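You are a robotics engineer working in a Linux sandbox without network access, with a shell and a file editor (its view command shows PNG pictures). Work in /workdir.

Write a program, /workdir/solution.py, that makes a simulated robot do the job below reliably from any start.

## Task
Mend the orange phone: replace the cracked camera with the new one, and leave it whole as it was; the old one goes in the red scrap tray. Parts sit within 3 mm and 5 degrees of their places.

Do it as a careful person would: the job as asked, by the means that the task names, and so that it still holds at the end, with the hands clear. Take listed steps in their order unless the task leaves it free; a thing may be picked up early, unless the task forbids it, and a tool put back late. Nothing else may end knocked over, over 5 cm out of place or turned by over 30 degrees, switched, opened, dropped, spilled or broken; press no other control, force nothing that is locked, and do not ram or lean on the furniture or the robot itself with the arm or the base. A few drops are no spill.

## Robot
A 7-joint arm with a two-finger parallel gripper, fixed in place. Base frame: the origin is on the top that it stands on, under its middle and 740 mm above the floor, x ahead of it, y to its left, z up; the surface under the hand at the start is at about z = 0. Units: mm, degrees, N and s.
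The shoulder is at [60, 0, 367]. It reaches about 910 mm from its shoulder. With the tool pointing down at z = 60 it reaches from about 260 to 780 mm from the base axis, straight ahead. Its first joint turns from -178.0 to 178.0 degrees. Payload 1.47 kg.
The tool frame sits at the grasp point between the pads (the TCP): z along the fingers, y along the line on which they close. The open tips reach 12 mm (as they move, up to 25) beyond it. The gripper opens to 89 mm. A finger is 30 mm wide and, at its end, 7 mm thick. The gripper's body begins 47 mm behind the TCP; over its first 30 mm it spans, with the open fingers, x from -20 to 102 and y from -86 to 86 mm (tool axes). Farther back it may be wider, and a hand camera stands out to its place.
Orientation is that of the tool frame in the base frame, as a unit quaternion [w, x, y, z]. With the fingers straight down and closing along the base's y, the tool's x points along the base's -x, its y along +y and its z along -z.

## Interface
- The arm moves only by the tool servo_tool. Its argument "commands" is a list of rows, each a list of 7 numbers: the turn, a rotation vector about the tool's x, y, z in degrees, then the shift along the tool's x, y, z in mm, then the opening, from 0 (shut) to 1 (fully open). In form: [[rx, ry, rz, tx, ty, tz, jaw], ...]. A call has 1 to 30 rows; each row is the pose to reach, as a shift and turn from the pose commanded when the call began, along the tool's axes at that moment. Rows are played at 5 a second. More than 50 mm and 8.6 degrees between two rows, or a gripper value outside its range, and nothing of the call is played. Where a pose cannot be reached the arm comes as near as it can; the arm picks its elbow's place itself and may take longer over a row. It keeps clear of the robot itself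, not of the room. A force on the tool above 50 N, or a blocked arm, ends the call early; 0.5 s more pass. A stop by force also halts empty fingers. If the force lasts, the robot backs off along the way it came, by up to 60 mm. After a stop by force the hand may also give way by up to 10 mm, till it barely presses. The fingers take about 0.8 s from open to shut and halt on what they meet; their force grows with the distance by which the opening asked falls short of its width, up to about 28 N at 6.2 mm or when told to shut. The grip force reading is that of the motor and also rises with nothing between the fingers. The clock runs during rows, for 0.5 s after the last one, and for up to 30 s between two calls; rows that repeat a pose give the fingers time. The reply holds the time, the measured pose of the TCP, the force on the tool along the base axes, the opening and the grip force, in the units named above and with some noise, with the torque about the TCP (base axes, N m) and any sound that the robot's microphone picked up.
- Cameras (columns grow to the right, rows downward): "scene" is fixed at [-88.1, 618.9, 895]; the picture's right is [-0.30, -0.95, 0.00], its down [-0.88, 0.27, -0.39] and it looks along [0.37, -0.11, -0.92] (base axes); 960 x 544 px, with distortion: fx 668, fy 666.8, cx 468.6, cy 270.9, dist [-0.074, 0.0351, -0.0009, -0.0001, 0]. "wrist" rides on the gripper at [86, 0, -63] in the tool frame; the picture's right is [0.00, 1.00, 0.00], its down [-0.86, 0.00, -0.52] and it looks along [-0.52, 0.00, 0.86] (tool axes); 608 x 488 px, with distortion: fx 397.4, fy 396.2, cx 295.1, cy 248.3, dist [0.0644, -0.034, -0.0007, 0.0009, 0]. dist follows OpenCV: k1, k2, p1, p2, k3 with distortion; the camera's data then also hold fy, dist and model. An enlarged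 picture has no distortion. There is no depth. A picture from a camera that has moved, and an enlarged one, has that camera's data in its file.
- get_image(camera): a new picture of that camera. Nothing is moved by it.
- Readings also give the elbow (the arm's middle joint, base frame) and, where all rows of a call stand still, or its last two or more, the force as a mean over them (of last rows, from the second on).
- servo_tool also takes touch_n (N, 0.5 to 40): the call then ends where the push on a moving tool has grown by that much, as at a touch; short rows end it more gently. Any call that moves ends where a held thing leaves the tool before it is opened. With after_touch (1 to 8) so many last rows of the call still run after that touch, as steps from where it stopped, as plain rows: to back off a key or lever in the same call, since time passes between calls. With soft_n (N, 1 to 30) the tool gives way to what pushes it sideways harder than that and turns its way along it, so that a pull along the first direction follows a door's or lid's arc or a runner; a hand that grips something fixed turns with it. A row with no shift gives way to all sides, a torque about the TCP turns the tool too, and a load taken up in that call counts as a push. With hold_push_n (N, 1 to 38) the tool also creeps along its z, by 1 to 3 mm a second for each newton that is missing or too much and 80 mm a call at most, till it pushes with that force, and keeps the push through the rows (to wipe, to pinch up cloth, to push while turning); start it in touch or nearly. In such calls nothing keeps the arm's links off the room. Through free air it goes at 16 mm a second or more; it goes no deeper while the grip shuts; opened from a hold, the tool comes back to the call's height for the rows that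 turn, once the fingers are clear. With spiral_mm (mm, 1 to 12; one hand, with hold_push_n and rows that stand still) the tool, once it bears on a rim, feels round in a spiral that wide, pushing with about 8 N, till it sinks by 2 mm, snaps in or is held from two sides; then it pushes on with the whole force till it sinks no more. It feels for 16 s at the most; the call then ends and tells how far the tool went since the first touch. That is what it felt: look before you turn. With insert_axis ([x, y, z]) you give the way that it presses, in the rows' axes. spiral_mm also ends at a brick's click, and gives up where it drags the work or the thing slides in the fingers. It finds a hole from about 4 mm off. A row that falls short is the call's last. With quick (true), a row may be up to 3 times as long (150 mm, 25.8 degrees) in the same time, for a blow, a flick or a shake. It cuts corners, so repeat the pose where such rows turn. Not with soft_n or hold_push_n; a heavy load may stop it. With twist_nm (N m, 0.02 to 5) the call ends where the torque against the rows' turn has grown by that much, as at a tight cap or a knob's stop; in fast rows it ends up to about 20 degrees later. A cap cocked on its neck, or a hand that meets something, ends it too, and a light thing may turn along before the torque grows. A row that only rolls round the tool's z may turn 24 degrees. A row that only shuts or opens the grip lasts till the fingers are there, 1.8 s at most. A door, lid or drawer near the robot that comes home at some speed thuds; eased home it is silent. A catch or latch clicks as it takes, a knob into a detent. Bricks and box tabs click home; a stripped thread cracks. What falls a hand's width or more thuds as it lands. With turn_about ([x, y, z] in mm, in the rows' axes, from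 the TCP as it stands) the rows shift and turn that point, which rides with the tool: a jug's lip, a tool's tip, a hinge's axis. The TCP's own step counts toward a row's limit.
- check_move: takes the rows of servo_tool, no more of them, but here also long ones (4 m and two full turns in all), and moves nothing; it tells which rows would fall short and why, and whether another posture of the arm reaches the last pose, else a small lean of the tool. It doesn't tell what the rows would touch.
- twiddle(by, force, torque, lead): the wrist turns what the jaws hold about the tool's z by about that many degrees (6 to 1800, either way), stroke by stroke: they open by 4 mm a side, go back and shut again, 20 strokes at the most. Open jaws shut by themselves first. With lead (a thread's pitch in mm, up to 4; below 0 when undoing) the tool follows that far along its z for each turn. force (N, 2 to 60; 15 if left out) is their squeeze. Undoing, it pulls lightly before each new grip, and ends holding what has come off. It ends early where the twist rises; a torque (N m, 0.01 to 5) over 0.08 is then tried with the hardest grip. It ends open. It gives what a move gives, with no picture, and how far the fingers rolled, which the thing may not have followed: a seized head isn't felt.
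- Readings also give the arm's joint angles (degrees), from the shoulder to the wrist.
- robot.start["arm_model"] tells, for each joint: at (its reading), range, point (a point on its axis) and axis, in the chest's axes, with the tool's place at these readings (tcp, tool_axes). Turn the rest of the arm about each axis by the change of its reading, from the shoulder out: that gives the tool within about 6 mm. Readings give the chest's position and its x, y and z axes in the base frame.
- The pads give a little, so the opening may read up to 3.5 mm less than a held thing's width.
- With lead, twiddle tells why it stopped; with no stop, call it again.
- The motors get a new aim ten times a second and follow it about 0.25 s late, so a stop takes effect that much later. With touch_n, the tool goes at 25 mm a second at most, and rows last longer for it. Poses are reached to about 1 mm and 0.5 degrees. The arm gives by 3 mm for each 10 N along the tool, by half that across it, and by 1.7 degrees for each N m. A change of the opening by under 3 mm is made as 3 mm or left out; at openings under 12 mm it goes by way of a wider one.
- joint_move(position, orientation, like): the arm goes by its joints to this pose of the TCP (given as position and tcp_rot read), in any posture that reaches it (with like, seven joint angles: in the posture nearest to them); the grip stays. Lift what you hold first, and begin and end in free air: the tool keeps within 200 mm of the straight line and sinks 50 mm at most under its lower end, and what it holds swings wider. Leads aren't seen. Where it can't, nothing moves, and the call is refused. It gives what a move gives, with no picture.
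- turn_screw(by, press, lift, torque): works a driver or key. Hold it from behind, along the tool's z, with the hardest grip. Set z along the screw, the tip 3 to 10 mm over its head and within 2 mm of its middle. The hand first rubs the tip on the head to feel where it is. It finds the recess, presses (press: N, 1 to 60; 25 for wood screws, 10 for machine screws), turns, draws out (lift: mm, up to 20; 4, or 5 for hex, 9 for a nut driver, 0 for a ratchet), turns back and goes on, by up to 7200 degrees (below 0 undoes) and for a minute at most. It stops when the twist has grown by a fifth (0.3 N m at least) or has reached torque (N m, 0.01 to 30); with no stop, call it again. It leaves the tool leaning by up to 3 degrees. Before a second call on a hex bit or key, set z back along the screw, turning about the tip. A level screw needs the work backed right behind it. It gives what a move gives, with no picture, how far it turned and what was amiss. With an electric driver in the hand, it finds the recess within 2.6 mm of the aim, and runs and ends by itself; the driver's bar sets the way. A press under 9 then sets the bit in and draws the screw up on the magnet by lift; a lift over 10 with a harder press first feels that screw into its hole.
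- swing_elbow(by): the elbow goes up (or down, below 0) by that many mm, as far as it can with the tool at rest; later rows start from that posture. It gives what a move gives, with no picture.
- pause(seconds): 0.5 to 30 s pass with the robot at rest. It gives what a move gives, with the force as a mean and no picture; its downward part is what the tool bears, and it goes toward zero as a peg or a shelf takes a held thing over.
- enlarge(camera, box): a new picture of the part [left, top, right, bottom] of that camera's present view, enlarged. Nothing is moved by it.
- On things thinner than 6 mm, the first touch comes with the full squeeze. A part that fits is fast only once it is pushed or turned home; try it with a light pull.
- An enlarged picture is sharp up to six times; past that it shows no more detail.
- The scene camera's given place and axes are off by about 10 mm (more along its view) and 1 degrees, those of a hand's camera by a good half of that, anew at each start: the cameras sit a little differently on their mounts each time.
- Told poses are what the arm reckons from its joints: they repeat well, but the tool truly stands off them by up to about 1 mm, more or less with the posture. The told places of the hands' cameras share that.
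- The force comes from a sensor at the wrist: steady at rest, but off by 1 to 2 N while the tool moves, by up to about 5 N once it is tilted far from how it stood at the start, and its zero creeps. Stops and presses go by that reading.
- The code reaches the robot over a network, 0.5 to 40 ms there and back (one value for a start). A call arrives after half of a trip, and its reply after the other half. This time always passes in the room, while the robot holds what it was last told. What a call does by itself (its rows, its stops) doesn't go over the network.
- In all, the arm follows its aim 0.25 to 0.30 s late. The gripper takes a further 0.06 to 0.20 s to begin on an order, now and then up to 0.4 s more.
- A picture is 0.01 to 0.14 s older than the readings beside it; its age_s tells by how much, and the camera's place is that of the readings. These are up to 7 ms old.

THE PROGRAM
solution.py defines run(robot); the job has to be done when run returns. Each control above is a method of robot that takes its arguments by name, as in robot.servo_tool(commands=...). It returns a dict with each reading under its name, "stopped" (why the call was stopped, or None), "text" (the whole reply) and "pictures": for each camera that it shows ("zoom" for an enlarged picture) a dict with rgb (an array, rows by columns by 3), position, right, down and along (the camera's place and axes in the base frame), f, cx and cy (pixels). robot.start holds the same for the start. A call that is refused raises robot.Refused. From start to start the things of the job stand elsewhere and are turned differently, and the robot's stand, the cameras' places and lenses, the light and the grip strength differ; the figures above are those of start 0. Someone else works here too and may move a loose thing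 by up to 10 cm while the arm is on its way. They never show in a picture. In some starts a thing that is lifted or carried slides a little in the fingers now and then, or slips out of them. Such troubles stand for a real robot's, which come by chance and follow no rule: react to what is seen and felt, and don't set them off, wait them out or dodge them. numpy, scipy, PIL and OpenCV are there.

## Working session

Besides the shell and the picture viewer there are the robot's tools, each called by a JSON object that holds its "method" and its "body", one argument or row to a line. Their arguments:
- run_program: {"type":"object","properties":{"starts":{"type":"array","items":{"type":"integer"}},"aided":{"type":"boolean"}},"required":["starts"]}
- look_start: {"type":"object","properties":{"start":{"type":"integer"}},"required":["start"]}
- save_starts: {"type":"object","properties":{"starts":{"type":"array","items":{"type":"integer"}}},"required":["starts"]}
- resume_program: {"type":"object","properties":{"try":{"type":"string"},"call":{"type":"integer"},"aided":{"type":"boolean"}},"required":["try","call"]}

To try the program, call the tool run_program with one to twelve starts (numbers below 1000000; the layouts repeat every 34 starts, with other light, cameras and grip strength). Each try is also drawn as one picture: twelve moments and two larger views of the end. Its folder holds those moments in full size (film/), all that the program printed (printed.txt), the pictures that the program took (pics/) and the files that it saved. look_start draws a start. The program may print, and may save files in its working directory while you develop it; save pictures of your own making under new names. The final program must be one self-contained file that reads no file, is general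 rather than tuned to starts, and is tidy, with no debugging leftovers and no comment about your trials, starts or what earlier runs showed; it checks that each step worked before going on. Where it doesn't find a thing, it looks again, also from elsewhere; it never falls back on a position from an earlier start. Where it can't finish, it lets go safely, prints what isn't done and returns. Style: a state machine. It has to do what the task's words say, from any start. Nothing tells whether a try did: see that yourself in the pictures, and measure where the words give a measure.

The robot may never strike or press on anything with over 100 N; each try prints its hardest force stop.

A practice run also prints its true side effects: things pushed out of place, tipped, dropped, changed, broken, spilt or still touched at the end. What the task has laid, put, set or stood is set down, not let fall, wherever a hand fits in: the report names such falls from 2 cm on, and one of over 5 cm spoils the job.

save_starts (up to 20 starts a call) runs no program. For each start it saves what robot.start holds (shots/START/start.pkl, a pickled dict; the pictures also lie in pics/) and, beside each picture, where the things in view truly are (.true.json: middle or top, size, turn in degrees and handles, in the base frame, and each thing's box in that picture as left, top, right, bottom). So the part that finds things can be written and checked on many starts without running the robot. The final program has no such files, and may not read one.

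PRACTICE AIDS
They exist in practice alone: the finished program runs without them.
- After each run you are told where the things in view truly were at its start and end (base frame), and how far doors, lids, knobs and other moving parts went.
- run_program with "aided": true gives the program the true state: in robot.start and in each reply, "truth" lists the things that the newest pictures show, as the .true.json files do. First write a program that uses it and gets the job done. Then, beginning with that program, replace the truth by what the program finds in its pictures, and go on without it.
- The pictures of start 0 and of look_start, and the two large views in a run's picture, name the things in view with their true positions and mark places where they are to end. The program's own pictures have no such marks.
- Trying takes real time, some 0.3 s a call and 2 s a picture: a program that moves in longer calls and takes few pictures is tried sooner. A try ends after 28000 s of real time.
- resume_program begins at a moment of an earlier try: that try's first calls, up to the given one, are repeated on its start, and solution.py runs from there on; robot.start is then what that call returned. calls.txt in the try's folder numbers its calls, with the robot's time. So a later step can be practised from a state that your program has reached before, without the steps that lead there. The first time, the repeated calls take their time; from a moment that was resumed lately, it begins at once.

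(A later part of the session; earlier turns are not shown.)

```bash
cd /workdir; cat dev/vis.py dev/debug.py dev/build.sh
```

```text
# ---------------------------------------------------------------- edge models

def outline(x, y, length, width, radius, spacing, top=0.0, bottom=None, rounding=0.0, hole=False):
    """Points round a rounded rectangle: place, normal into the air, top, bottom, rounding."""
    half = np.array([length, width]) / 2 - radius
    rows = []
    for side in range(4):
        normal, along = direction(90 * side), direction(90 * side + 90)
        out, span = abs(half @ normal), abs(half @ along)
        count = int(round(2 * span / spacing))
        rows += [(normal * (out + radius) + along * span * ((2 * k + 1) / count - 1), normal) for k in range(count)]
        count = int(round(np.pi / 2 * radius / spacing))
        for k in range(count):
            bend = direction(90 * (side + (k + 0.5) / count))
            rows.append((normal * out + along * span + bend * radius, bend))
    return np.array([[x + place[0], y + place[1], *(-normal if hole else normal),
                      top, top if bottom is None else bottom, rounding] for place, normal in rows])


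def circle(x, y, radius, spacing, **options):
    return outline(x, y, 2 * radius, 2 * radius, radius, spacing, **options)


class Shape:
    """The edges of a thing, about the middle of its top face."""

    def __init__(self, *curves):
        table = np.vstack(curves)
        self.places, self.normals = table[:, :2], table[:, 2:4]
        self.top, self.bottom, self.rounding = table[:, 4:].T
        self.radius = np.linalg.norm(self.places, axis=1).max()

    def edges(self, eye):
        """Where the edges show from an eye: a wall that faces it ends at its foot."""
        ahead = np.sum((eye[:2] - self.places) * self.normals, axis=1)
        slant = np.arctan2(np.maximum(-ahead, 0), eye[2] - self.top)
        inset = self.rounding * (1 - np.cos(slant))
        z = np.where(ahead > 0, self.bottom, self.top - self.rounding * (1 - np.sin(slant)))
        return np.column_stack([self.places - self.normals * inset[:, None], z])


class Match:
    """Edges found in a view near those of a shape, each as a plane through the camera."""

    def __init__(self, view, shape, pose, reach):
        self.view = view
        eye = apply(inverse(pose), view.pose[:3, 3])
        points = shape.edges(eye)
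        normals = np.column_stack([shape.normals, np.zeros(len(points))])
        tangents = np.cross([0, 0, 1], normals)
        self.pixel = np.linalg.norm(eye) / view.focal[0]
        reach = max(reach, 2 * self.pixel)
        step = max(self.pixel / 2, reach / 14)
        count = int(np.ceil(reach / step)) + 3
        offsets = np.arange(-count, count + 1) * step
        profile = points[:, None] + normals[:, None] * offsets[:, None]
        colours = np.mean([view.sample(view.project(apply(pose, profile + tangents[:, None] * k * 2 * step)))
                           for k in (-1, 0, 1)], axis=0)
        slope = gaussian_filter1d(colours, 1.5, axis=1, order=1)
        strength = 3.8 * np.linalg.norm(slope, axis=2)
        before, middle, after = strength[:, :-2], strength[:, 1:-1], strength[:, 2:]
        peaks = (middle >= before) & (middle > after) & (np.abs(offsets[1:-1]) <= reach)
        merit = peaks * middle / (middle + 25) * np.exp(-(offsets[1:-1] / reach) ** 2)
        best = (np.arange(len(points)), merit.argmax(axis=1))
        bend = np.minimum(before[best] - 2 * middle[best] + after[best], -1e-6)
        found = offsets[1:-1][best[1]] + step * np.clip(0.5 * (before[best] - after[best]) / bend, -1, 1)
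        seen = view.sees(apply(pose, points))
        keep = seen & peaks[best] & (middle[best] > 13)
        planes = np.cross(points + normals * found[:, None] - eye, tangents)
        planes /= np.linalg.norm(planes, axis=1, keepdims=True)
        self.points = points[keep]
        self.planes = planes[keep] @ (inverse(view.pose) @ pose)[:3, :3].T
        self.weights = np.minimum(middle[best][keep] / 40, 1)
        self.seen, self.total = seen.sum(), len(points)

    def misfit(self, pose, camera=None):
        local = apply(inverse(self.view.pose if camera is None else camera) @ pose, self.points)
        return np.sum(local * self.planes, axis=1)

    def agreeing(self, pose):
        return np.sum(np.abs(self.misfit(pose)) < 0.25 + 0.7 * self.pixel)


def soften(residuals, scale):
    """Residuals whose squares sum to a loss that forgives outliers."""
    return np.sign(residuals) * np.sqrt(np.log1p((residuals / scale) ** 2))


LEVEL = (9, 9, 0.01, 0.01, 0.01, 9)


def fit(views, shape, start, slack=LEVEL, reach=3.0):
    """Fits a shape to views; slack is the doubt in shift and turn. Gives the pose and the share of edges found."""
    change = np.zeros(6)
    slack = np.asarray(slack, float)
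    for share in (1, 0.7, 0.45, 0.3, 0.2):
        span = max(reach * share, 0.7)
        matches = [Match(view, shape, start @ rigid(change[:3], change[3:]), span) for view in views]

        def residuals(trial):
            pose = start @ rigid(trial[:3], trial[3:])
            return np.concatenate([trial / slack] + [
                0.6 * match.weights * soften(match.misfit(pose), span / 4) for match in matches])

        change = least_squares(residuals, change, x_scale=np.minimum(slack, 1), max_nfev=12).x
    pose = start @ rigid(change[:3], change[3:])
    seen = sum(max(match.seen, 0.6 * match.total) for match in matches)
    return pose, sum(match.agreeing(pose) for match in matches) / seen


def search(view, shape, grid, z, yaws, count=3):
    """The level poses at which a shape agrees best with the edges of a view."""
    image, valid = view.plan(grid, z)
    image = cv2.GaussianBlur(image, (0, 0), 0.8)
    gx, gy = cv2.Sobel(image, cv2.CV_32F, 1, 0) / 8, cv2.Sobel(image, cv2.CV_32F, 0, 1) / 8
    field = np.dstack([(gx * gx - gy * gy).sum(-1), 2 * (gx * gy).sum(-1)])
    field *= (valid / ((gx * gx + gy * gy).sum(-1) + 30))[..., None]
    half = int(shape.radius / grid.step) + 2
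    field = cv2.copyMakeBorder(cv2.GaussianBlur(field, (0, 0), 0.8), *[half] * 4, cv2.BORDER_CONSTANT)
    upper = shape.top > -3
    angles = np.arctan2(shape.normals[upper, 1], shape.normals[upper, 0])
    found = []
    for yaw in yaws:
        cells = np.round(shape.places[upper] @ flat(0, 0, 0, yaw)[:2, :2].T / grid.step).astype(int) + half
        doubled = 2 * (angles + np.radians(yaw))
        template = np.zeros((2 * half + 1, 2 * half + 1, 2), np.float32)
        np.add.at(template, (cells[:, 1], cells[:, 0]), np.column_stack([np.cos(doubled), np.sin(doubled)]))
        _, score, _, cell = cv2.minMaxLoc(cv2.matchTemplate(field, template, cv2.TM_CCORR))
        found.append((score, flat(*grid.place(cell), z, yaw)))
    poses = []
    for _, pose in sorted(found, key=lambda entry: -entry[0]):
        if all(np.linalg.norm(pose[:2, 3] - other[:2, 3]) > 6 or abs(wrap(yaw_of(pose) - yaw_of(other))) > 12
               for other in poses):
            poses.append(pose)
    return poses[:count]


SCREWS = Shape(*[circle(72 * i, 42 * j, 4.05, 0.8) for i in (-1, 1) for j in (-1, 1)])
SCREW_HEIGHT, CASE_HEIGHT = 12.0, 36.0
CASE = Shape(outline(0, 0, 124.6, 61.6, 9, 3, bottom=-11.5, rounding=2.5),
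             outline(47.6, 0, 17, 45.4, 4, 2, bottom=-1.4, hole=True))
SHELL = Shape(outline(0, 0, 121, 58, 7, 3, bottom=-10.3, rounding=1.5),
              outline(48, 0, 14.8, 43.6, 2.8, 2), circle(21.6, 0, 4.9, 1.5))
SHIELD = Shape(outline(0, 0, 37.7, 53.8, 1.5, 3, bottom=-0.8), circle(-8.6, -0.5, 4.95, 1),
               outline(-13.1, -13, 5.4, 4.4, 0, 1.2), outline(-4.05, -12.95, 6.9, 6.5, 0, 1.2),
               outline(-5.2, 12.75, 6.2, 6.5, 0, 1.2))
BRACKET = Shape(outline(0, 0, 14, 47.8, 1.2, 1.5, bottom=-0.4),
                *[circle(0, y, radius, 1, bottom=-0.4, hole=True)
                  for y, radius in ((-14.3, 3.75), (-0.5, 4.6), (14.5, 5.4))])
CAMERA = Shape(outline(0, 0, 12.8, 12.8, 0.8, 0.8, rounding=0.25), circle(0, 0, 5.25, 0.7), circle(0, 0, 4.25, 1.5))
CAMERA_BACK = Shape(outline(0, 0, 12.8, 12.8, 0.8, 0.8, rounding=0.25))
TRAY = Shape(outline(0, 0, 82, 100, 11, 3, bottom=-4), outline(25.5, 0, 13.2, 49, 0, 3, top=-12))


# ---------------------------------------------------------------- finding things

def blobs(mask, grid, least):
    """The patches of a mask that cover at least so many square mm, largest first, as places."""
    count, labels, stats, _ = cv2.connectedComponentsWithStats(mask.astype(np.uint8))
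    order = sorted(range(1, count), key=lambda k: -stats[k, cv2.CC_STAT_AREA])
    return [grid.place(np.argwhere(labels == k)[:, ::-1]) for k in order
            if stats[k, cv2.CC_STAT_AREA] * grid.step ** 2 >= least]


def disc(diameter, grid):
    size = 2 * int(diameter / grid.step / 2) + 1
    return cv2.getStructuringElement(cv2.MORPH_ELLIPSE, (size, size))


def morph(mask, operation, diameter, grid):
    return cv2.morphologyEx(mask.astype(np.uint8), operation, disc(diameter, grid)) > 0


def channels(image):
    return np.moveaxis(image + 4, -1, 0)


def is_orange(image):
    red, green, blue = channels(image)
    return (red > 1.55 * green) & (green > 1.6 * blue)


def is_blue(image):
    red, green, blue = channels(image)
    return (blue > 1.55 * red) & (blue > 1.3 * green)


def is_red(image):
    red, green, blue = channels(image)
    return (red > 1.5 * green) & (green < 1.6 * blue)


def is_green(image):
    red, green, blue = channels(image)
    return (green > 1.5 * red) & (green > 1.3 * blue)


def is_gold(image):
    red, green, blue = channels(image)
    return (green > 0.6 * red) & (green < 1.04 * red) & (green > 1.4 * blue) & (green - blue > 14)


def share_of(test, view, pose, places):
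    """The share of these places on a thing whose colour passes a test."""
    points = apply(pose, places)
    seen = view.sees(points)
    return float(test(view.sample(view.project(points)[None])[0][seen]).mean()) if seen.any() else 0.0


def patch(length, width, x=0.0, y=0.0, z=0.0):
    return np.array([[x + a * length, y + b * width, z]
                     for a in np.linspace(-0.5, 0.5, 7) for b in np.linspace(-0.5, 0.5, 7)])


def spot_phone(view, grid):
    """The pose of the phone in its jig, from a view of the whole bench; None if it does not show."""
    image, valid = view.plan(grid, CASE_HEIGHT)
    orange = morph(is_orange(cv2.GaussianBlur(image, (0, 0), 1)) & valid, cv2.MORPH_OPEN, 10, grid)
    jig = np.vstack([patch(120, 6, y=side * 42, z=SCREW_HEIGHT - CASE_HEIGHT) for side in (-1, 1)])
    best, best_share = None, 0.5
    for places in blobs(orange, grid, 3000):
        centre, sides, angle = cv2.minAreaRect(places.astype(np.float32))
        if not (48 < min(sides) < 80 and 90 < max(sides) < 150):
            continue
        angle += 90 * (sides[0] < sides[1])
        yaws = angle + np.add.outer([0, 180], [-4, -2, 0, 2, 4]).ravel()
        for guess in search(view, CASE, Grid.around(centre, 90, 1.0), CASE_HEIGHT, yaws):
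            pose, share = fit([view], CASE, guess, (9, 9, 9, 0.01, 0.01, 9), 4)
            window = share_of(is_orange, view, pose, patch(8, 30, x=47.6))
            if share > best_share and window < 0.5 and share_of(is_blue, view, pose, jig) > 0.3:
                best, best_share = moved(pose, view.slide_to(pose[:3, 3], CASE_HEIGHT) - pose[:3, 3]), share
    return best


def calibrate(views):
    """From views of the jig's screws: how the hand's camera sits off its told pose, and where the jig is."""
    def unpack(values):
        return rigid(values[:3], values[3:6]), flat(values[6], values[7], SCREW_HEIGHT, values[8])

    def misfits(values):
        error, jig = unpack(values)
        return np.concatenate([match.misfit(jig, match.view.pose @ error) for match in matches])

    guesses = []
    for view in views:
        case = search(view, CASE, Grid.around((0, 0), 95, 1.0), CASE_HEIGHT, (-2, 0, 2), 1)[0]
        for reach in (7, 3):
            case, _ = fit([view], CASE, case, (9, 9, 9, 0.5, 0.5, 3), reach)
        guesses.append(case @ rigid((0, 0, SCREW_HEIGHT - CASE_HEIGHT)))
    doubt = np.array([10, 10, 10, 1, 1, 1, 20, 20, 5])
    values = np.zeros(9)
    for scales in ((10, 1.5), (1.5, 0.5)):
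        matches = [Match(view, SCREWS, fit([view], SCREWS, guess, (2, 2, 2, 0.5, 0.5, 1), 2.5)[0], 0.8)
                   for view, guess in zip(views, guesses)]
        for scale in scales:
            values = least_squares(lambda trial: np.r_[soften(misfits(trial), scale), trial / doubt], values).x
        error, jig = unpack(values)
        guesses = [view.pose @ inverse(view.pose @ error) @ jig for view in views]
    agreeing = np.sum(np.abs(misfits(values)) < 0.6) / (len(views) * len(SCREWS.places))
    return error, moved(jig, (0, 0, -SCREW_HEIGHT)), agreeing


# ======== DEBUG
import time as _time, traceback as _tb
np.set_printoptions(suppress=True, linewidth=170, precision=1)
_LOG = []
def _log(*a):
    _LOG.append(' '.join(map(str, a)))
    open('log.txt', 'w').write('\n'.join(_LOG) + '\n')
def _six(T):
    return None if T is None else np.r_[T[:3, 3], turn_of(T)]
class _Robot:
    def __init__(s, r):
        s.verbose = False
        s.r, s.start, s.Refused, s.n, s.truth, s.brief = r, r.start, r.Refused, 0, {}, []
    def __getattr__(s, name):
        f = getattr(s.r, name)
        def call(**kw):
            s.n += 1
            out = f(**kw)
            for t in out.get('truth') or []: s.truth[t['name']] = (s.n, t)
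            if name == 'servo_tool':
                opts = {k: v for k, v in kw.items() if k != 'commands'}
                if 'hold_push_n' in opts or out['stopped'] or out.get('heard') or s.verbose:
                    P = inverse(s.rep.hand.frame) @ tool_pose(out)
                    _log('     #', s.n, opts, P[:3, 3], 'F', np.array(out.get('mean force', out['contact_force'])), 'w', out['width'], out.get('heard', ''), (out['stopped'] or '').replace('the force on the tool changed by as much as was asked','touch').split('; the commanded')[0][:150])
            return out
        return call
def _truth(rep):
    n, t = rep.robot.truth.get(rep.part.name, (0, None))
    if t is None or n < rep.robot.n - 1: return ''
    return f"truth {apply(inverse(rep.hand.frame), t['centre'])} top {t['foot_top_z'][1]} yaw {wrap(t['yaw'] + 90 - yaw_of(rep.hand.frame)):.1f} tilt {t['tilt']}"
def _wrap(name, show):
    f = getattr(Repair, name)
    def g(self, *a, **k):
        out = f(self, *a, **k)
        _log('   ', name, self.robot.n, show(self, out, a))
        return out
    setattr(Repair, name, g)
_wrap('refit', lambda s, o, a: f"{_six(o[0])} share {o[1]:.2f} moved {_six(inverse(a[0]) @ o[0])} {_truth(s)}")
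_wrap('inspect_camera', lambda s, o, a: f"{_six(a[0])[:3]} -> {_six(o)} {s.part.attitude} {_truth(s)}")
_wrap('inspect_layer', lambda s, o, a: f"{_six(a[0])} -> {_six(o)} {_truth(s)}")
_wrap('survey', lambda s, o, a: f"tray {_six(s.bench.tray)}")
_wrap('grip', lambda s, o, a: f"tool {s.hand.pose[:3, 3]} head {yaw_of(s.hand.pose):.0f} w {s.hand.width} hold {s.hold[:3, 3]}")
_wrap('insert', lambda s, o, a: f"home {a[0][:3, 3]} {yaw_of(a[0]):.1f} at {s.hand.pose[:3, 3]} {yaw_of(s.hand.pose):.1f} {o}")
_wrap('release', lambda s, o, a: f"{_six(s.part.place)}")
_unload = Hand.unload
def _u(self):
    self.robot.verbose = True; _unload(self); self.robot.verbose = False
#Hand.unload = _u
def run(robot):
    r = _Robot(robot); rep = r.rep = Repair(r); state = rep.find_phone; t0 = _time.time(); troubles = 0
    while state is not None:
        name = state.__name__
        if name not in ('choose_step', 'deliver'): _log(name, rep.part.name, 'call', r.n, 't', rep.hand.reading.get('time_s'))
        try:
            state = state()
        except (Trouble, robot.Refused) as trouble:
            rep.trouble = trouble; state = rep.recover; troubles += 1
            _log('!!', r.n, trouble); print(r.n, name, str(trouble)[:130])
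            if troubles >= MAX_TROUBLES: print('debug stop'); break
        except Exception:
            _log(_tb.format_exc()); print(_tb.format_exc()[-900:]); break
    print('calls', r.n, 't', rep.hand.reading.get('time_s'), 'real', round(_time.time() - t0))
MAX_TROUBLES = 3
#!/bin/bash
cd /workdir
cat dev/core.py dev/vis.py dev/hand.py dev/bench.py dev/job.py > dev/clean.py
if [ "$1" = debug ]; then cat dev/clean.py dev/debug.py > solution.py; else cp dev/clean.py solution.py; fi
python3 -m py_compile solution.py && python3 -m pyflakes dev/clean.py 2>/dev/null; wc -l solution.py
```

```bash
cd /workdir; cat dev/bench.py; ls runs | tail -12
```

```text
# ---------------------------------------------------------------- the bench

BENCH_COLOUR = np.array([120.0, 140.0, 155.0])
MAT_HEIGHT, TRAY_HEIGHT, TRAY_DEPTH, POST_HEIGHT = 2.0, 16.0, 12.0, 11.0


class Eyes:
    """The hand's camera, corrected for how it sits on its mount and for the colour of the light."""

    def __init__(self, hand):
        self.hand, self.robot = hand, hand.robot
        self.lens = self.robot.start["pictures"]["wrist"]
        self.mount = inverse(tool_pose(self.robot.start)) @ camera_pose(self.lens)
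        self.error = np.eye(4)
        self.gains = np.ones(3)
        self.tool = None    # the tool's pose in the last picture

    def view(self, picture):
        told = inverse(self.hand.frame) @ camera_pose(picture)
        self.tool = told @ inverse(self.mount)
        return View(picture, told @ self.error, self.tool, self.hand.width, self.gains)

    def look(self):
        return self.view(self.robot.get_image(camera="wrist")["pictures"]["wrist"])

    def enlarge(self, box):
        return self.view(self.robot.enlarge(camera="wrist", box=[int(edge) for edge in box])["pictures"]["zoom"])

    def look_at(self, pose, length, width):
        """An enlarged view of a rectangle."""
        view = View(self.lens, self.hand.pose @ self.mount @ self.error)
        pixels = view.project(apply(pose, patch(length, width)))
        scale = np.clip(np.max(np.ptp(pixels, axis=0) / view.size), 1 / 6, 0.99)
        size = view.size * scale
        corner = np.clip((pixels.min(0) + pixels.max(0) - size) / 2, 0, view.size - 1 - size)
        return self.enlarge(np.r_[corner, corner + size])

    def quarters(self):
        size = np.array(self.lens["rgb"].shape[1::-1]) - 1
        return [self.enlarge(np.r_[size * corner, size * np.add(corner, 0.57)])
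                for corner in ((0, 0), (0.43, 0), (0, 0.43), (0.43, 0.43))]


class Block:
    """A box that the hand has to keep off; its pose is that of its top face."""

    def __init__(self, pose, length, width):
        self.pose, self.half = pose, np.array([length, width]) / 2

    def beside(self, points):
        beyond = np.abs(apply(inverse(self.pose), points)[..., :2]) - self.half
        return np.linalg.norm(np.maximum(beyond, 0), axis=-1) + np.minimum(beyond.max(axis=-1), 0)

    def gap(self, points):
        above = points[..., 2] - self.pose[2, 3]
        return np.where(above > 0.3, np.maximum(self.beside(points), 2 + above), self.beside(points))


JIG, PHONE = Block(flat(0, 0, SCREW_HEIGHT), 158, 98), Block(flat(0, 0, CASE_HEIGHT), 134, 74)


def hand_outline(opening):
    """Points on the outside of the fingers and of the hand's body, in the tool frame."""
    tip = tip_depth(opening)
    fingers = [(x, side * (opening / 2 + share * (7 + 0.45 * rise)), tip - rise)
               for x in np.linspace(-15, 15, 7) for side in (-1, 1) for share in (0, 1) for rise in (0, 7, 15, 30)]
    body = [(x, y, -47) for x in (-20, 40, 102) for y in (-86, 0, 86)]
    body += [(x, y, z) for x in (-55, 105) for y in (-55, 0, 55) for z in (-77, -130, -200)]
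    return np.array(fingers), np.array(body, float)


def bench_colour(image, valid):
    plain = valid & ~(is_red(image) | is_orange(image) | is_blue(image) | is_green(image))
    return np.median(image[plain], axis=0)


def find_tray(views, grid):
    """The pose of the tray's rim, or None."""
    best, best_share = None, 0.55
    for view in views:
        for guess, turn in product(search(view, TRAY, grid, TRAY_HEIGHT, range(0, 180, 4), 4), (0, 180)):
            pose, share = fit([view], TRAY, guess @ flat(0, 0, 0, turn), (9, 9, 0.4, 0.01, 0.01, 9), 4)
            if share > best_share and share_of(is_red, view, pose, patch(55, 70, z=-TRAY_DEPTH)) > 0.6:
                best, best_share = pose, share
    return best


class Bench:
    """A map of what stands round the jig, made from views from above."""

    grid = Grid((-290, -400), (290, 400), 2.0)
    cells = grid.points(0)

    def __init__(self, views):
        """The first views, with no part laid out yet, show the tall things and how far the mat goes."""
        self.posts = []
        image, seen = self.update(views)
        known = np.any([block.beside(self.cells) < 22 for block in self.blocks([PHONE])], axis=0)
        other = morph(seen & ~(self.table | is_red(image) | known), cv2.MORPH_OPEN, 14, self.grid)
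        self.tall = self.hulls(morph(other, cv2.MORPH_CLOSE, 24, self.grid), 9000)
        self.tall |= np.maximum.accumulate(self.tall & (self.cells[..., 0] > 90), axis=1)
        self.tall_gap = self.distances(~self.tall)
        self.mat_area = self.hulls(self.mat & ~self.tall, 9000)
        self.posts = [Block(flat(*cv2.minAreaRect(places.astype(np.float32))[0], POST_HEIGHT), 13, 13)
                      for places in blobs(is_green(image) & ~self.tall, self.grid, 900)]

    def update(self, views):
        """Notes where the tray is, and where bench and mat lie bare."""
        image, nearest = np.zeros(self.cells.shape, np.float32), np.full(self.grid.shape, np.inf)
        for view in views:
            plan, valid = view.plan(self.grid, 0)
            distance = np.where(valid, np.linalg.norm(self.cells - view.pose[:3, 3], axis=-1), np.inf)
            plan *= BENCH_COLOUR / bench_colour(plan, valid & (self.cells[..., 0] < 100))
            image[distance < nearest] = plan[distance < nearest]
            nearest = np.minimum(nearest, distance)
        image, seen = cv2.GaussianBlur(image, (0, 0), 0.8), np.isfinite(nearest)
        self.tray, self.bumps = find_tray(views, self.grid), []
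        tone = np.log((image + 4) / BENCH_COLOUR)
        table = seen & (np.ptp(tone, axis=-1) < 0.14) & (np.abs(tone.mean(axis=-1)) < 0.8)
        self.table = morph(table, cv2.MORPH_CLOSE, 5, self.grid)
        mat = morph(is_red(image), cv2.MORPH_CLOSE, 5, self.grid)
        if self.tray is not None:
            mat &= Block(self.tray, 90, 106).beside(self.cells) > 4
        self.mat = morph(mat, cv2.MORPH_OPEN, 10, self.grid)
        return image, seen

    def hulls(self, mask, least):
        filled = np.zeros(self.grid.shape, np.uint8)
        for places in blobs(mask, self.grid, least):
            cv2.drawContours(filled, [cv2.convexHull(np.int32(self.grid.cell(places)))], 0, 1, -1)
        return filled > 0

    def distances(self, mask):
        return cv2.distanceTransform(mask.astype(np.uint8), cv2.DIST_L2, 5) * self.grid.step

    def room(self, mask, places):
        """For each row of places, how far the nearest of them is from the edge of a bare area."""
        return self.read(self.distances(mask & ~self.tall), places).min(axis=-1)

    def read(self, layer, places):
        cells = np.clip(np.round(self.grid.cell(places)).astype(int), 0, np.array(self.grid.shape[::-1]) - 1)
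        return layer[cells[..., 1], cells[..., 0]]

    def level(self, place):
        """The height of what a thing at this place would lie on."""
        if self.in_tray(place):
            return self.tray[2, 3] - TRAY_DEPTH
        return MAT_HEIGHT if self.read(self.mat_area, place) else 0.0

    def in_tray(self, place):
        return self.tray is not None and Block(self.tray, 77, 93).beside(np.r_[place[:2], 0]) < 0

    def blocks(self, loose):
        walls = []
        if self.tray is not None:
            walls = [Block(self.tray @ flat(x, y, 0), length, width) for x, y, length, width in
                     ((40, 0, 6, 101), (-40, 0, 6, 101), (0, 48, 85, 6), (0, -48, 85, 6))]
        return [JIG] + self.posts + self.bumps + walls + loose

    def clearance(self, poses, opening, loose):
        """For each pose of the tool, the room that its fingers have; the body counts for less, as it needs more."""
        fingers, body = hand_outline(opening)
        poses = np.asarray(poses)
        points = np.einsum("nij,pj->npi", poses[:, :3, :3], np.vstack([fingers, body])) + poses[:, None, :3, 3]
        behind_leaflet = points - np.maximum(points[..., 2:], 0) * [0.3, 0, 0]
        gaps = np.min([self.read(self.tall_gap, behind_leaflet)] + [block.gap(points) for block in self.blocks(loose)], 0)
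        gaps[:, len(fingers):] -= 5
        return gaps.min(axis=1)
043_start6
044_start6
045_start6
046_start6
047_start6
048_start6
049_start0
049_start10
049_start3
049_start5
049_start7
049_start9
```

```bash
cd /workdir; for s in 0 9 3 5 10; do echo == $s; grep -n -A6 'pull_off bumper' runs/049_start$s/log.txt | cut -c1-220 | head -8; grep -A5 'pull_off rear' runs/049_start$s/log.txt | cut -c1-220 | head -5; done
```

```text
== 0
7:pull_off bumper case call 42 t 44.3
8-    refit 46 [-0.2 -0.1 36.  -0.   0.   0. ] share 0.94 moved [-0.2 -0.1  0.  -0.   0.   0. ] truth [ 0.7  0.2 31. ] top 37.0 yaw -0.0 tilt 0
9-    grip 55 tool [-0.2  0.2 48.1] head 180 w 61.7 hold [ 0.  -0.3 12.1]
10-    refit 57 [-6.  -0.2 36.3 -0.   0.   0. ] share 0.66 moved [-5.8 -0.1  0.3 -0.   0.   0. ] truth [ 0.7  0.2 31. ] top 37.0 yaw -0.0 tilt 0
11-     # 58 {} [-0.5 -0.3 62.5] F [-0.2  0.3 -0.3] w 61.7 pop 
12-lay_aside bumper case call 58 t 64.0
13-     # 62 {'touch_n': 3} [  -4.  -119.4   25. ] F [0.2 0.4 0.4] w 61.7  stopped in row 8: touch
pull_off rear shell call 69 t 81.3
    refit 73 [ 0.1  0.  34.1  0.  -0.  -0. ] share 0.97 moved [ 0.1  0.   0.   0.  -0.  -0. ] truth [ 0.7  0.2 30. ] top 35.0 yaw -0.0 tilt 0
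    grip 81 tool [ 0.4  0.2 48. ] head 180 w 58.1 hold [ 0.3 -0.1 13.9]
    refit 83 [-0.3  0.2 34.2 -0.  -0.  -0. ] share 0.79 moved [-0.4  0.2  0.1 -0.  -0.   0. ] truth [ 0.7  0.2 30. ] top 35.0 yaw -0.0 tilt 0
     # 84 {} [ 0.6 -0.3 64.7] F [-0.2  0.3  0. ] w 58.1 pop 
== 9
7:pull_off bumper case call 43 t 48.9
8-    refit 47 [-0.4  0.  36.   0.   0.  -0. ] share 0.95 moved [-0.4  0.  -0.   0.   0.  -0. ] truth [ 0.5  0.2 31. ] top 37.0 yaw 0.0 tilt 0
9-    grip 56 tool [-0.6  0.2 48.2] head -180 w 61.6 hold [-0.1 -0.3 12.2]
10-    refit 58 [-6.1  0.1 36.2  0.   0.  -0. ] share 0.59 moved [-5.7  0.   0.2 -0.   0.   0. ] truth [ 0.5  0.2 31. ] top 37.0 yaw 0.0 tilt 0
11-     # 59 {} [-0.2  0.2 64.1] F [-0.3 -0.3 -0.4] w 61.6 pop 
12-lay_aside bumper case call 59 t 69.0
13-     # 62 {'touch_n': 3} [  60.8 -189.9   25.9] F [-0.6  0.   0.3] w 61.6  stopped in row 8: touch
pull_off rear shell call 69 t 86.6
    refit 73 [ 0.1  0.3 34.1  0.  -0.  -0. ] share 0.97 moved [ 0.1  0.3  0.   0.  -0.  -0. ] truth [ 0.5  0.2 30. ] top 35.0 yaw 0.0 tilt 0
    grip 81 tool [ 0.4  0.2 48.4] head 180 w 58.0 hold [ 0.3  0.1 14.3]
    refit 83 [-0.3 -0.1 34.2  0.  -0.  -0. ] share 0.93 moved [-0.4 -0.4  0.1 -0.   0.  -0. ] truth [ 0.5  0.2 30. ] top 35.0 yaw 0.0 tilt 0
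     # 84 {} [ 0.6  0.1 65.4] F [-0.5  0.2 -0.2] w 58.0 pop 
== 3
7:pull_off bumper case call 42 t 47.1
8-    refit 46 [ 4.2  0.5 36.  -0.  -0.   0. ] share 0.58 moved [ 4.2  0.5  0.  -0.  -0.   0. ] truth [-0.9 -1.1 31. ] top 37.0 yaw -0.2 tilt 0
9-    grip 55 tool [ 4.4  0.4 48.1] head 180 w 61.5 hold [ 0.2  0.1 12.1]
10-    refit 57 [ 0.8  1.4 38.2 -0.  -0.  -0.1] share 0.91 moved [-3.4  0.8  2.1  0.   0.  -0.1] truth [-0.9 -1.1 31. ] top 37.0 yaw -0.2 tilt 0
11-     # 58 {} [ 4.1  0.5 61.4] F [ 0.2 -0.1 -0.2] w 61.5 pop 
12-lay_aside bumper case call 58 t 67.1
13-     # 61 {'touch_n': 3} [   8.5 -174.7   24.5] F [-0.2 -0.2  0.8] w 61.5  stopped in row 8: touch
pull_off rear shell call 68 t 84.4
    refit 72 [ 3.9  0.7 34.1 -0.  -0.  -0.1] share 0.69 moved [ 3.9  0.7  0.  -0.  -0.  -0.1] truth [-0.9 -1.1 30. ] top 35.0 yaw -0.2 tilt 0
    grip 80 tool [ 3.5  0.5 48.1] head 180 w 58.5 hold [-0.4  0.2 14. ]
    refit 82 [ 0.7  1.3 36.1  0.  -0.  -0.1] share 0.97 moved [-3.2  0.6  2.   0.  -0.   0. ] truth [-0.9 -1.1 30. ] top 35.0 yaw -0.2 tilt 0
     # 83 {} [ 3.7  0.5 63.1] F [ 0.3  0.  -0.2] w 58.5 pop 
== 5
7:pull_off bumper case call 42 t 42.2
8-    refit 46 [-0.  -0.1 36.  -0.   0.   0. ] share 0.95 moved [-0.  -0.1  0.  -0.   0.   0. ] truth [ 1.   0.8 31. ] top 37.0 yaw 0.1 tilt 0
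9-    grip 55 tool [-0.2 -0.4 47.9] head -180 w 61.6 hold [-0.2  0.2 11.9]
10-    refit 57 [-1.4 -0.1 36.5 -0.   0.   0. ] share 0.88 moved [-1.4  0.   0.5 -0.  -0.  -0. ] truth [ 1.   0.8 31. ] top 37.0 yaw 0.1 tilt 0
11-     # 58 {} [ 0.4 -0.4 62.4] F [-0.2  0.1 -0.4] w 61.6 pop 
12-lay_aside bumper case call 58 t 62.0
13-     # 62 {'touch_n': 3} [  -9.5 -119.6   25.3] F [-0.6  0.1  0.6] w 61.6  stopped in row 7: touch
pull_off rear shell call 69 t 79.7
    refit 73 [-0.  -0.2 34.1 -0.   0.   0. ] share 0.98 moved [-0.  -0.2  0.  -0.   0.   0. ] truth [ 1.   0.8 30. ] top 35.0 yaw 0.1 tilt 0
    grip 81 tool [-0.4 -0.2 48.6] head -180 w 57.9 hold [-0.3  0.  14.5]
    refit 83 [-0.2 -0.1 34.  -0.   0.   0. ] share 0.97 moved [-0.1  0.1 -0.1 -0.   0.  -0. ] truth [ 1.   0.8 30. ] top 35.0 yaw 0.1 tilt 0
     # 84 {} [-0.2 -0.1 65.5] F [-0.2  0.  -0.2] w 57.9 pop 
== 10
7:pull_off bumper case call 42 t 42.7
8-    refit 46 [-0.1  0.5 36.  -0.  -0.  -0.1] share 0.97 moved [-0.1  0.5  0.  -0.  -0.  -0.1] truth [ 0.5  1.5 31. ] top 37.0 yaw 0.3 tilt 0
9-    grip 54 tool [-0.3  0.6 49.2] head 180 w 62.0 hold [-0.1 -0.2 13.2]
10-    refit 56 [-0.3  0.7 35.9 -0.  -0.  -0.1] share 0.95 moved [-0.2  0.2 -0.1 -0.   0.   0. ] truth [ 0.5  1.5 31. ] top 37.0 yaw 0.3 tilt 0
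11-     # 57 {} [-0.9  0.4 64.7] F [ 0.   0.2 -0.8] w 61.6 pop 
12-lay_aside bumper case call 57 t 61.1
13-     # 60 {'touch_n': 3} [  -8.4 -119.8   26.5] F [ 0.1 -0.2 -0.1] w 61.6  stopped in row 8: touch
pull_off rear shell call 67 t 78.0
    refit 71 [ 0.5  0.4 34.1 -0.   0.  -0.1] share 0.98 moved [ 0.5  0.4 -0.  -0.   0.  -0.1] truth [ 0.5  1.5 30. ] top 35.0 yaw 0.3 tilt 0
    grip 79 tool [ 0.2  0.9 49. ] head 180 w 58.0 hold [-0.2 -0.5 14.9]
    refit 81 [ 1.2  0.7 34.  -0.   0.  -0.1] share 0.96 moved [ 0.7  0.3 -0.1 -0.   0.   0. ] truth [ 0.5  1.5 30. ] top 35.0 yaw 0.3 tilt 0
     # 82 {} [ 1.   0.1 65.3] F [ 0.3 -0.2 -0.7] w 58.0 pop 
```

```bash
cd /workdir; for s in 0 9 3; do echo == $s; grep -A24 '^seat bumper' runs/049_start$s/log.txt | cut -c1-220 | head -30; done
```

```text
== 0
seat bumper case call 428 t 559.0
    refit 435 [-6.2  0.6 54.4 -0.1  0.1  0.2] share 0.64 moved [-0.7  0.3 -0.2  0.   0.1  0.1] truth [-4.3  0.2 49. ] top 55.0 yaw -0.0 tilt 0
     # 442 {'touch_n': 2.5} [-3.6 -0.7 56.7] F [-0.6  0.1  0.3] w 61.7  stopped in row 3: touch
     # 443 {'hold_push_n': 6, 'spiral_mm': 3} [-11.6  -3.6  56.5] F [-0.9 -1.6  6. ] w 61.7  
    insert 446 home [-4.  -0.2 47.3] -179.4 at [-11.9  -3.6  56.5] 179.7 False
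    refit 450 [-5.5 -1.  52.3 -0.  -0.1  0.5] share 0.62 moved [ 0.5 -0.2 -0.1  0.  -0.1 -0.1] truth [-3.3 -0.8 47. ] top 53.0 yaw 1.0 tilt 0
     # 458 {'touch_n': 2.5} [-3.4  0.1 56.9] F [-0.3 -0.2  0.3] w 61.7  stopped in row 2: touch
     # 459 {'hold_push_n': 6, 'spiral_mm': 3} [ 0.5 -0.4 48.3] F [-1.3 -1.1  5.4] w 61.7  stopped in row 3: it sank and bears again, or is held from two sides
    insert 460 home [-4.  -0.2 47.3] -178.9 at [ 0.6  0.  48.4] -179.4 True
     # 461 {'hold_push_n': 8, 'soft_n': 2} [ 0.8  0.3 48.1] F [-1.5 -2.   7.1] w 61.7  
     # 462 {'hold_push_n': 14, 'soft_n': 2} [ 0.7  0.5 47.9] F [-1.1 -2.6 12.6] w 61.7  
     # 463 {'hold_push_n': 20, 'soft_n': 2} [ 0.7  0.6 47.8] F [-1.1 -3.1 18.5] w 61.7  
     # 464 {'hold_push_n': 26, 'soft_n': 2} [ 0.6  0.5 47.7] F [-1.2 -2.5 24.1] w 61.7  
     # 465 {'hold_push_n': 32, 'soft_n': 2} [ 0.2  0.  46.5] F [-0.8 -2.7 29.8] w 61.7 snap 
    release 475 [-1.7 -0.1 35.6  0.   0.   0.2]
check_seat bumper case call 475 t 630.4
    refit 478 [-1.4 -0.1 36.3  0.  -0.2  0.2] share 0.97 moved [ 4.5  0.2 -0.  -0.  -0.2 -0.1] truth [ 0.7  0.2 31. ] top 37.0 yaw -0.0 tilt 0
!! 478 the bumper case does not sit right
recover bumper case call 478 t 632.4
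    survey 484 tray [ 56.  144.6  14.7  -0.    0.   -0.1]
fetch bumper case call 484 t 639.5
    inspect_layer 487 [-1.4 -0.1 36.3  0.  -0.2  0.2] -> [-0.9  0.1 36.7  0.1 -0.9  0.3] truth [ 0.7  0.2 31. ] top 37.0 yaw -0.0 tilt 0
pick_up bumper case call 487 t 643.8
    refit 490 [-2.1 -0.1 36.7  0.1 -0.9  0.1] share 0.82 moved [-1.1 -0.2 -0.  -0.   0.  -0.2] truth [ 0.7  0.2 31. ] top 37.0 yaw -0.0 tilt 0
    grip 499 tool [-2.5  0.3 49.9] head -180 w 61.7 hold [-0.3 -0.4 13.2]
--
seat bumper case call 500 t 659.6
    refit 504 [-6.  -0.5 51.7 -0.3  0.9  0.5] share 0.69 moved [ 0.2  0.3 -0.6  0.   1.   0.2] truth [-4.3  0.2 46. ] top 53.0 yaw 1.0 tilt 1
     # 511 {'touch_n': 2.5} [-6.2  0.1 59.6] F [-0.4  0.   0.8] w 61.7  stopped in row 3: touch
     # 512 {'hold_push_n': 6, 'spiral_mm': 3} [-6.2  0.2 54.4] F [-1.2  0.2  5.6] w 61.7  stopped in row 3: it sank and bears again, or is held from two sides
== 9
seat bumper case call 461 t 628.9
    refit 468 [-6.7  0.4 54.1 -0.1  0.2  0.5] share 0.64 moved [-1.2  0.1 -0.1  0.   0.2  0.1] truth [-4.4  0.9 49. ] top 55.0 yaw 0.0 tilt 0
     # 475 {'touch_n': 2.5} [-4.6  0.2 57. ] F [-0.7  0.  -0.1] w 61.6  stopped in row 3: touch
     # 476 {'hold_push_n': 6, 'spiral_mm': 3} [-3.6 -0.3 52.2] F [-0.7  0.6  5.4] w 61.6  stopped in row 3: it sank and bears again, or is held from two sides
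    insert 477 home [-4.7 -0.  47.6] -179.7 at [-3.6 -0.3 52.2] -179.5 False
    refit 481 [-5.9 -0.2 52.7  0.  -2.1  0.1] share 0.61 moved [-0.3  0.1  0.3  0.  -2.2 -0.3] truth [-3.  -0.5 48. ] top 56.0 yaw 0.0 tilt 2
     # 486 {'touch_n': 2.5} [-3.1 -0.  57.1] F [-0.2 -0.1 -0.1] w 61.6  stopped in row 3: touch
     # 487 {'hold_push_n': 6, 'spiral_mm': 3} [-11.4  -1.   56.7] F [-1.5 -1.   5.8] w 61.6  
    insert 489 home [-3.7 -0.1 47.2] -178.8 at [-11.4  -1.1  56.7] -179.0 False
    refit 493 [-5.8  0.3 54.4 -0.1 -0.   0.3] share 0.66 moved [ 0.3 -0.3 -0.2  0.  -0.1  0. ] truth [-3.7  0.2 49. ] top 55.0 yaw 0.0 tilt 0
     # 498 {'touch_n': 2.5} [-4.1 -0.  56.7] F [-0.6  0.1  0.4] w 61.6  stopped in row 3: touch
     # 499 {'hold_push_n': 6, 'spiral_mm': 3} [-5.1  0.1 51.8] F [-0.3  1.5  5.1] w 61.6  stopped in row 3: it sank and bears again, or is held from two sides
    insert 500 home [-3.9 -0.1 47.2] -180.0 at [-5.1  0.1 51.8] -179.9 False
!! 502 the bumper case does not go in
recover bumper case call 502 t 709.7
     # 506 {'touch_n': 3} [ 42.  104.3  23.6] F [-0.2 -0.2 -0.1] w 61.6  stopped in row 11: touch
    release 508 [ 40.2 104.5  11.    0.    0.    0.1]
    survey 514 tray [ -48.2 -115.8   16.5   -0.    -0.   -47.3]
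fetch bumper case call 514 t 729.8
    inspect_layer 517 [ 40.2 104.5  11.    0.    0.    0.1] -> [ 42.1 104.2  11.    0.    0.    0.1] truth [ 42.2 104.1   6. ] top 11.0 yaw 0.0 tilt 0
pick_up bumper case call 517 t 734.5
    refit 520 [ 41.9 104.6  11.    0.    0.    0.1] share 0.95 moved [-0.2  0.4 -0.   0.   0.   0. ] truth [ 42.2 104.1   6. ] top 11.0 yaw 0.0 tilt 0
    grip 530 tool [ 43.2 105.3  25.5] head -180 w 44.8 hold [ 1.2 -0.7 14.5]
seat bumper case call 532 t 751.1
    refit 539 [-4.9  1.7 53.9  0.1  0.2  0.3] share 0.61 moved [ 0.1  0.6 -0.2  0.   0.2  0.3] truth [-3.7  1.6 49. ] top 54.0 yaw 0.0 tilt 0
     # 544 {'touch_n': 2.5} [-4.6  0.6 57.7] F [-0.6 -0.1 -0.6] w 61.6  stopped in row 2: touch
     # 545 {'hold_push_n': 6, 'spiral_mm': 3} [-3.9  0.4 52.7] F [-0.9  0.   5.3] w 61.6  stopped in row 3: it sank and bears again, or is held from two sides
    insert 546 home [-4.8 -0.1 48.1] -179.7 at [-3.7  0.6 52.7] -179.6 False
    refit 550 [-6.1 -0.3 52.9 -0.1 -1.7  0.2] share 0.65 moved [ 0.7 -0.4  0.2  0.  -1.6 -0.3] truth [-5.1  0.2 48. ] top 55.0 yaw 0.0 tilt 2
     # 558 {'touch_n': 2.5} [-3.8  0.4 56.9] F [-0.5  0.2 -0.6] w 61.6  stopped in row 2: touch
== 3
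seat bumper case call 397 t 548.1
    refit 404 [-0.1  1.4 55.7 -0.  -0.  -0.6] share 0.86 moved [ 0.   1.1  0.2  0.  -0.1 -0.3] truth [-0.9  0.3 50. ] top 56.0 yaw -1.2 tilt 0
     # 412 {'touch_n': 2.5} [-1.2  0.1 55.7] F [0.1 0.  0.4] w 61.5  stopped in row 3: touch
     # 413 {'hold_push_n': 6, 'spiral_mm': 3} [-0.9 -0.4 48.2] F [-0.8 -0.1  4.9] w 61.5  stopped in row 3: it sank and bears again, or is held from two sides
    insert 414 home [-1.1  0.  48.5] 179.7 at [-0.6 -0.1 48.2] 179.7 True
     # 415 {'hold_push_n': 8, 'soft_n': 2} [-0.5 -0.1 48.1] F [-1.8 -0.4  6.8] w 61.5  
     # 416 {'hold_push_n': 14, 'soft_n': 2} [-0.4 -0.  47.8] F [-2.7 -0.6 12.8] w 61.5  
     # 417 {'hold_push_n': 20, 'soft_n': 2} [-0.4 -0.1 47.6] F [-2.8 -0.4 18.2] w 61.5  
     # 418 {'hold_push_n': 26, 'soft_n': 2} [-0.9 -0.5 46.6] F [-2.9 -0.3 23.8] w 61.5 snap 
    release 427 [ 0.1 -0.2 36.3  0.   0.  -0.4]
check_seat bumper case call 427 t 593.9
    refit 430 [-1.2  0.1 36.4 -0.  -0.1 -0.4] share 0.97 moved [-1.2 -0.1 -1.7 -0.  -0.1 -0. ] truth [-0.9 -1.1 31. ] top 37.0 yaw -0.2 tilt 0
    survey 435 tray [138.5  12.   15.8  -0.   -0.   12.2]
final_check bumper case call 435 t 602.1
    inspect_camera 441 [130.3  16.5   8.2] -> [130.2  16.8   8.2   0.    0.    0.1] up truth [129.2  15.5   6. ] top 9.0 yaw -0.2 tilt 0
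    refit 445 [-0.8  0.1 36.7 -0.  -0.8 -0.4] share 0.88 moved [ 0.4 -0.  -1.5 -0.  -0.8 -0. ] truth [-0.9 -1.1 31. ] top 37.0 yaw -0.2 tilt 0
!! 445 the bumper case does not sit right
recover bumper case call 445 t 613.2
    survey 451 tray [138.3  11.3  15.9  -0.   -0.   12.3]
final_check bumper case call 451 t 619.3
    inspect_camera 457 [130.2  16.8   8.2] -> [130.3  16.6   8.3   0.    0.    0.2] up truth [129.2  15.5   6. ] top 9.0 yaw -0.2 tilt 0
    refit 461 [-0.8 -0.1 36.9 -0.  -0.8 -0.4] share 0.88 moved [ 0.4 -0.3 -1.2 -0.  -0.8 -0. ] truth [-0.9 -1.1 31. ] top 37.0 yaw -0.2 tilt 0
```

```bash
cd /workdir; cat dev/off.py; ls runs/049_start0/pics | head -50; sed -n 1,8p runs/049_start0/log.txt; sed -n 50,60p runs/049_start0/calls.txt | cut -c1-200
```

```text
import pickle,sys,json,glob
sys.path.insert(0,'dev')
exec(open('dev/core.py').read()+open('dev/vis.py').read())
from PIL import Image
np.set_printoptions(suppress=True,linewidth=170,precision=2)
F0=flat(220-0.64,520-0.06,0,0); D0=rigid([-0.1-2.2,-1.16+2.2*0,8.64],[-0.19,0.37,-0.34])
def load(path):
    p=json.load(open(path[:-4]+'.json')); p['rgb']=np.array(Image.open(path).convert('RGB')); return p
def ruled(im,g,every=5):
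    im=np.clip(im*1.3,0,255).astype(np.uint8).copy(); o=im.copy()
    for ax in (0,1):
        for t in np.arange(np.ceil(g.low[ax]/every)*every,g.low[ax]+g.step*g.shape[1-ax],every):
            c=int(round((t-g.low[ax])/g.step))
            cv2.line(o,(c,0) if ax==0 else (0,c),(c,9999) if ax==0 else (9999,c),(0,255,255),1)
            cv2.putText(im,str(int(t)),(c+2,10) if ax==0 else (0,c-2),0,0.35,(255,255,0))
    return cv2.addWeighted(im,0.75,o,0.25,0)

def draw(view,shape,pose,size=(500,400)):
    im=np.clip(view.rgb,0,255).astype(np.uint8); im=cv2.resize(im,None,fx=2,fy=2)
    pts=apply(pose,shape.edges(apply(inverse(pose),view.pose[:3,3]))); px=view.project(pts)
    for p,s in zip(px,view.sees(pts)): cv2.circle(im,tuple(np.round(p*2+0.5).astype(int).tolist()),3,(0,255,0) if s else (255,0,255),-1)
    return cv2.resize(im,size,interpolation=cv2.INTER_AREA)
def sheet(ims,cols,path='/tmp/m1.png'):
    ims=ims+[ims[0]*0]*(-len(ims)%cols); Image.fromarray(np.vstack([np.hstack(ims[k:k+cols]) for k in range(0,len(ims),cols)])).save(path)
def six(T): return np.r_[T[:3,3],turn_of(T)]
000_scene.json
000_scene.png
000_wrist.json
000_wrist.png
002_scene.json
002_scene.png
004_wrist.json
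004_wrist.png
005_wrist.json
005_wrist.png
009_wrist.json
009_wrist.png
012_wrist.json
012_wrist.png
016_wrist.json
016_wrist.png
019_wrist.json
019_wrist.png
023_wrist.json
023_wrist.png
026_wrist.json
026_wrist.png
030_wrist.json
030_wrist.png
033_wrist.json
033_wrist.png
034_zoom.json
034_zoom.png
035_zoom.json
035_zoom.png
036_zoom.json
036_zoom.png
037_zoom.json
037_zoom.png
041_zoom.json
041_zoom.png
044_zoom.json
044_zoom.png
047_wrist.json
047_wrist.png
049_wrist.json
049_wrist.png
054_zoom.json
054_zoom.png
067_zoom.json
067_zoom.png
080_wrist.json
080_wrist.png
083_wrist.json
083_wrist.png
find_phone new camera call 0 t 0.0
measure_jig new camera call 2 t 1.6
    survey 28 tray [ 55.9 144.9  15.   -0.    0.    0.1]
check_new_camera new camera call 28 t 30.0
    inspect_camera 38 [90.1 48.8  4. ] -> [92.2 48.3  4.4  0.   0.  46.3] up truth [92.7 48.2  2. ] top 5.0 yaw 136.0 tilt 0
    survey 42 tray [ 57.1 145.5  15.   -0.    0.   -0.1]
pull_off bumper case call 42 t 44.3
    refit 46 [-0.2 -0.1 36.  -0.   0.   0. ] share 0.94 moved [-0.2 -0.1  0.  -0.   0.   0. ] truth [ 0.7  0.2 31. ] top 37.0 yaw -0.0 tilt 0
50 54.7 s servo_tool
51 55.9 s servo_tool
52 57.0 s servo_tool
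53 58.2 s servo_tool
54 59.5 s servo_tool
55 60.5 s servo_tool
56 61.2 s servo_tool
57 61.3 s enlarge
58 64.0 s servo_tool
59 64.9 s servo_tool
60 67.1 s servo_tool
```

```bash
cd /workdir; python3 dev/mont.py /tmp/m1.png 2 runs/049_start0/pics/054_zoom.png runs/049_start0/pics/067_zoom.png runs/049_start3/pics/05[3-5]_zoom.png runs/049_start3/pics/06[5-9]_zoom.png; cat dev/mont.py
```

```text
import sys
from PIL import Image, ImageDraw
out=sys.argv[1]; cols=int(sys.argv[2]); fs=sys.argv[3:]
ims=[Image.open(f).convert('RGB') for f in fs]
w=max(i.width for i in ims); h=max(i.height for i in ims)
rows=(len(ims)+cols-1)//cols
m=Image.new('RGB',(w*cols,h*rows))
for k,i in enumerate(ims):
    ImageDraw.Draw(i).text((3,3),'/'.join(fs[k].split('/')[-3:]),fill=(255,255,0))
    m.paste(i,((k%cols)*w,(k//cols)*h))
if m.width>2000: m=m.resize((2000,m.height*2000//m.width),Image.LANCZOS)
m.save(out)
```

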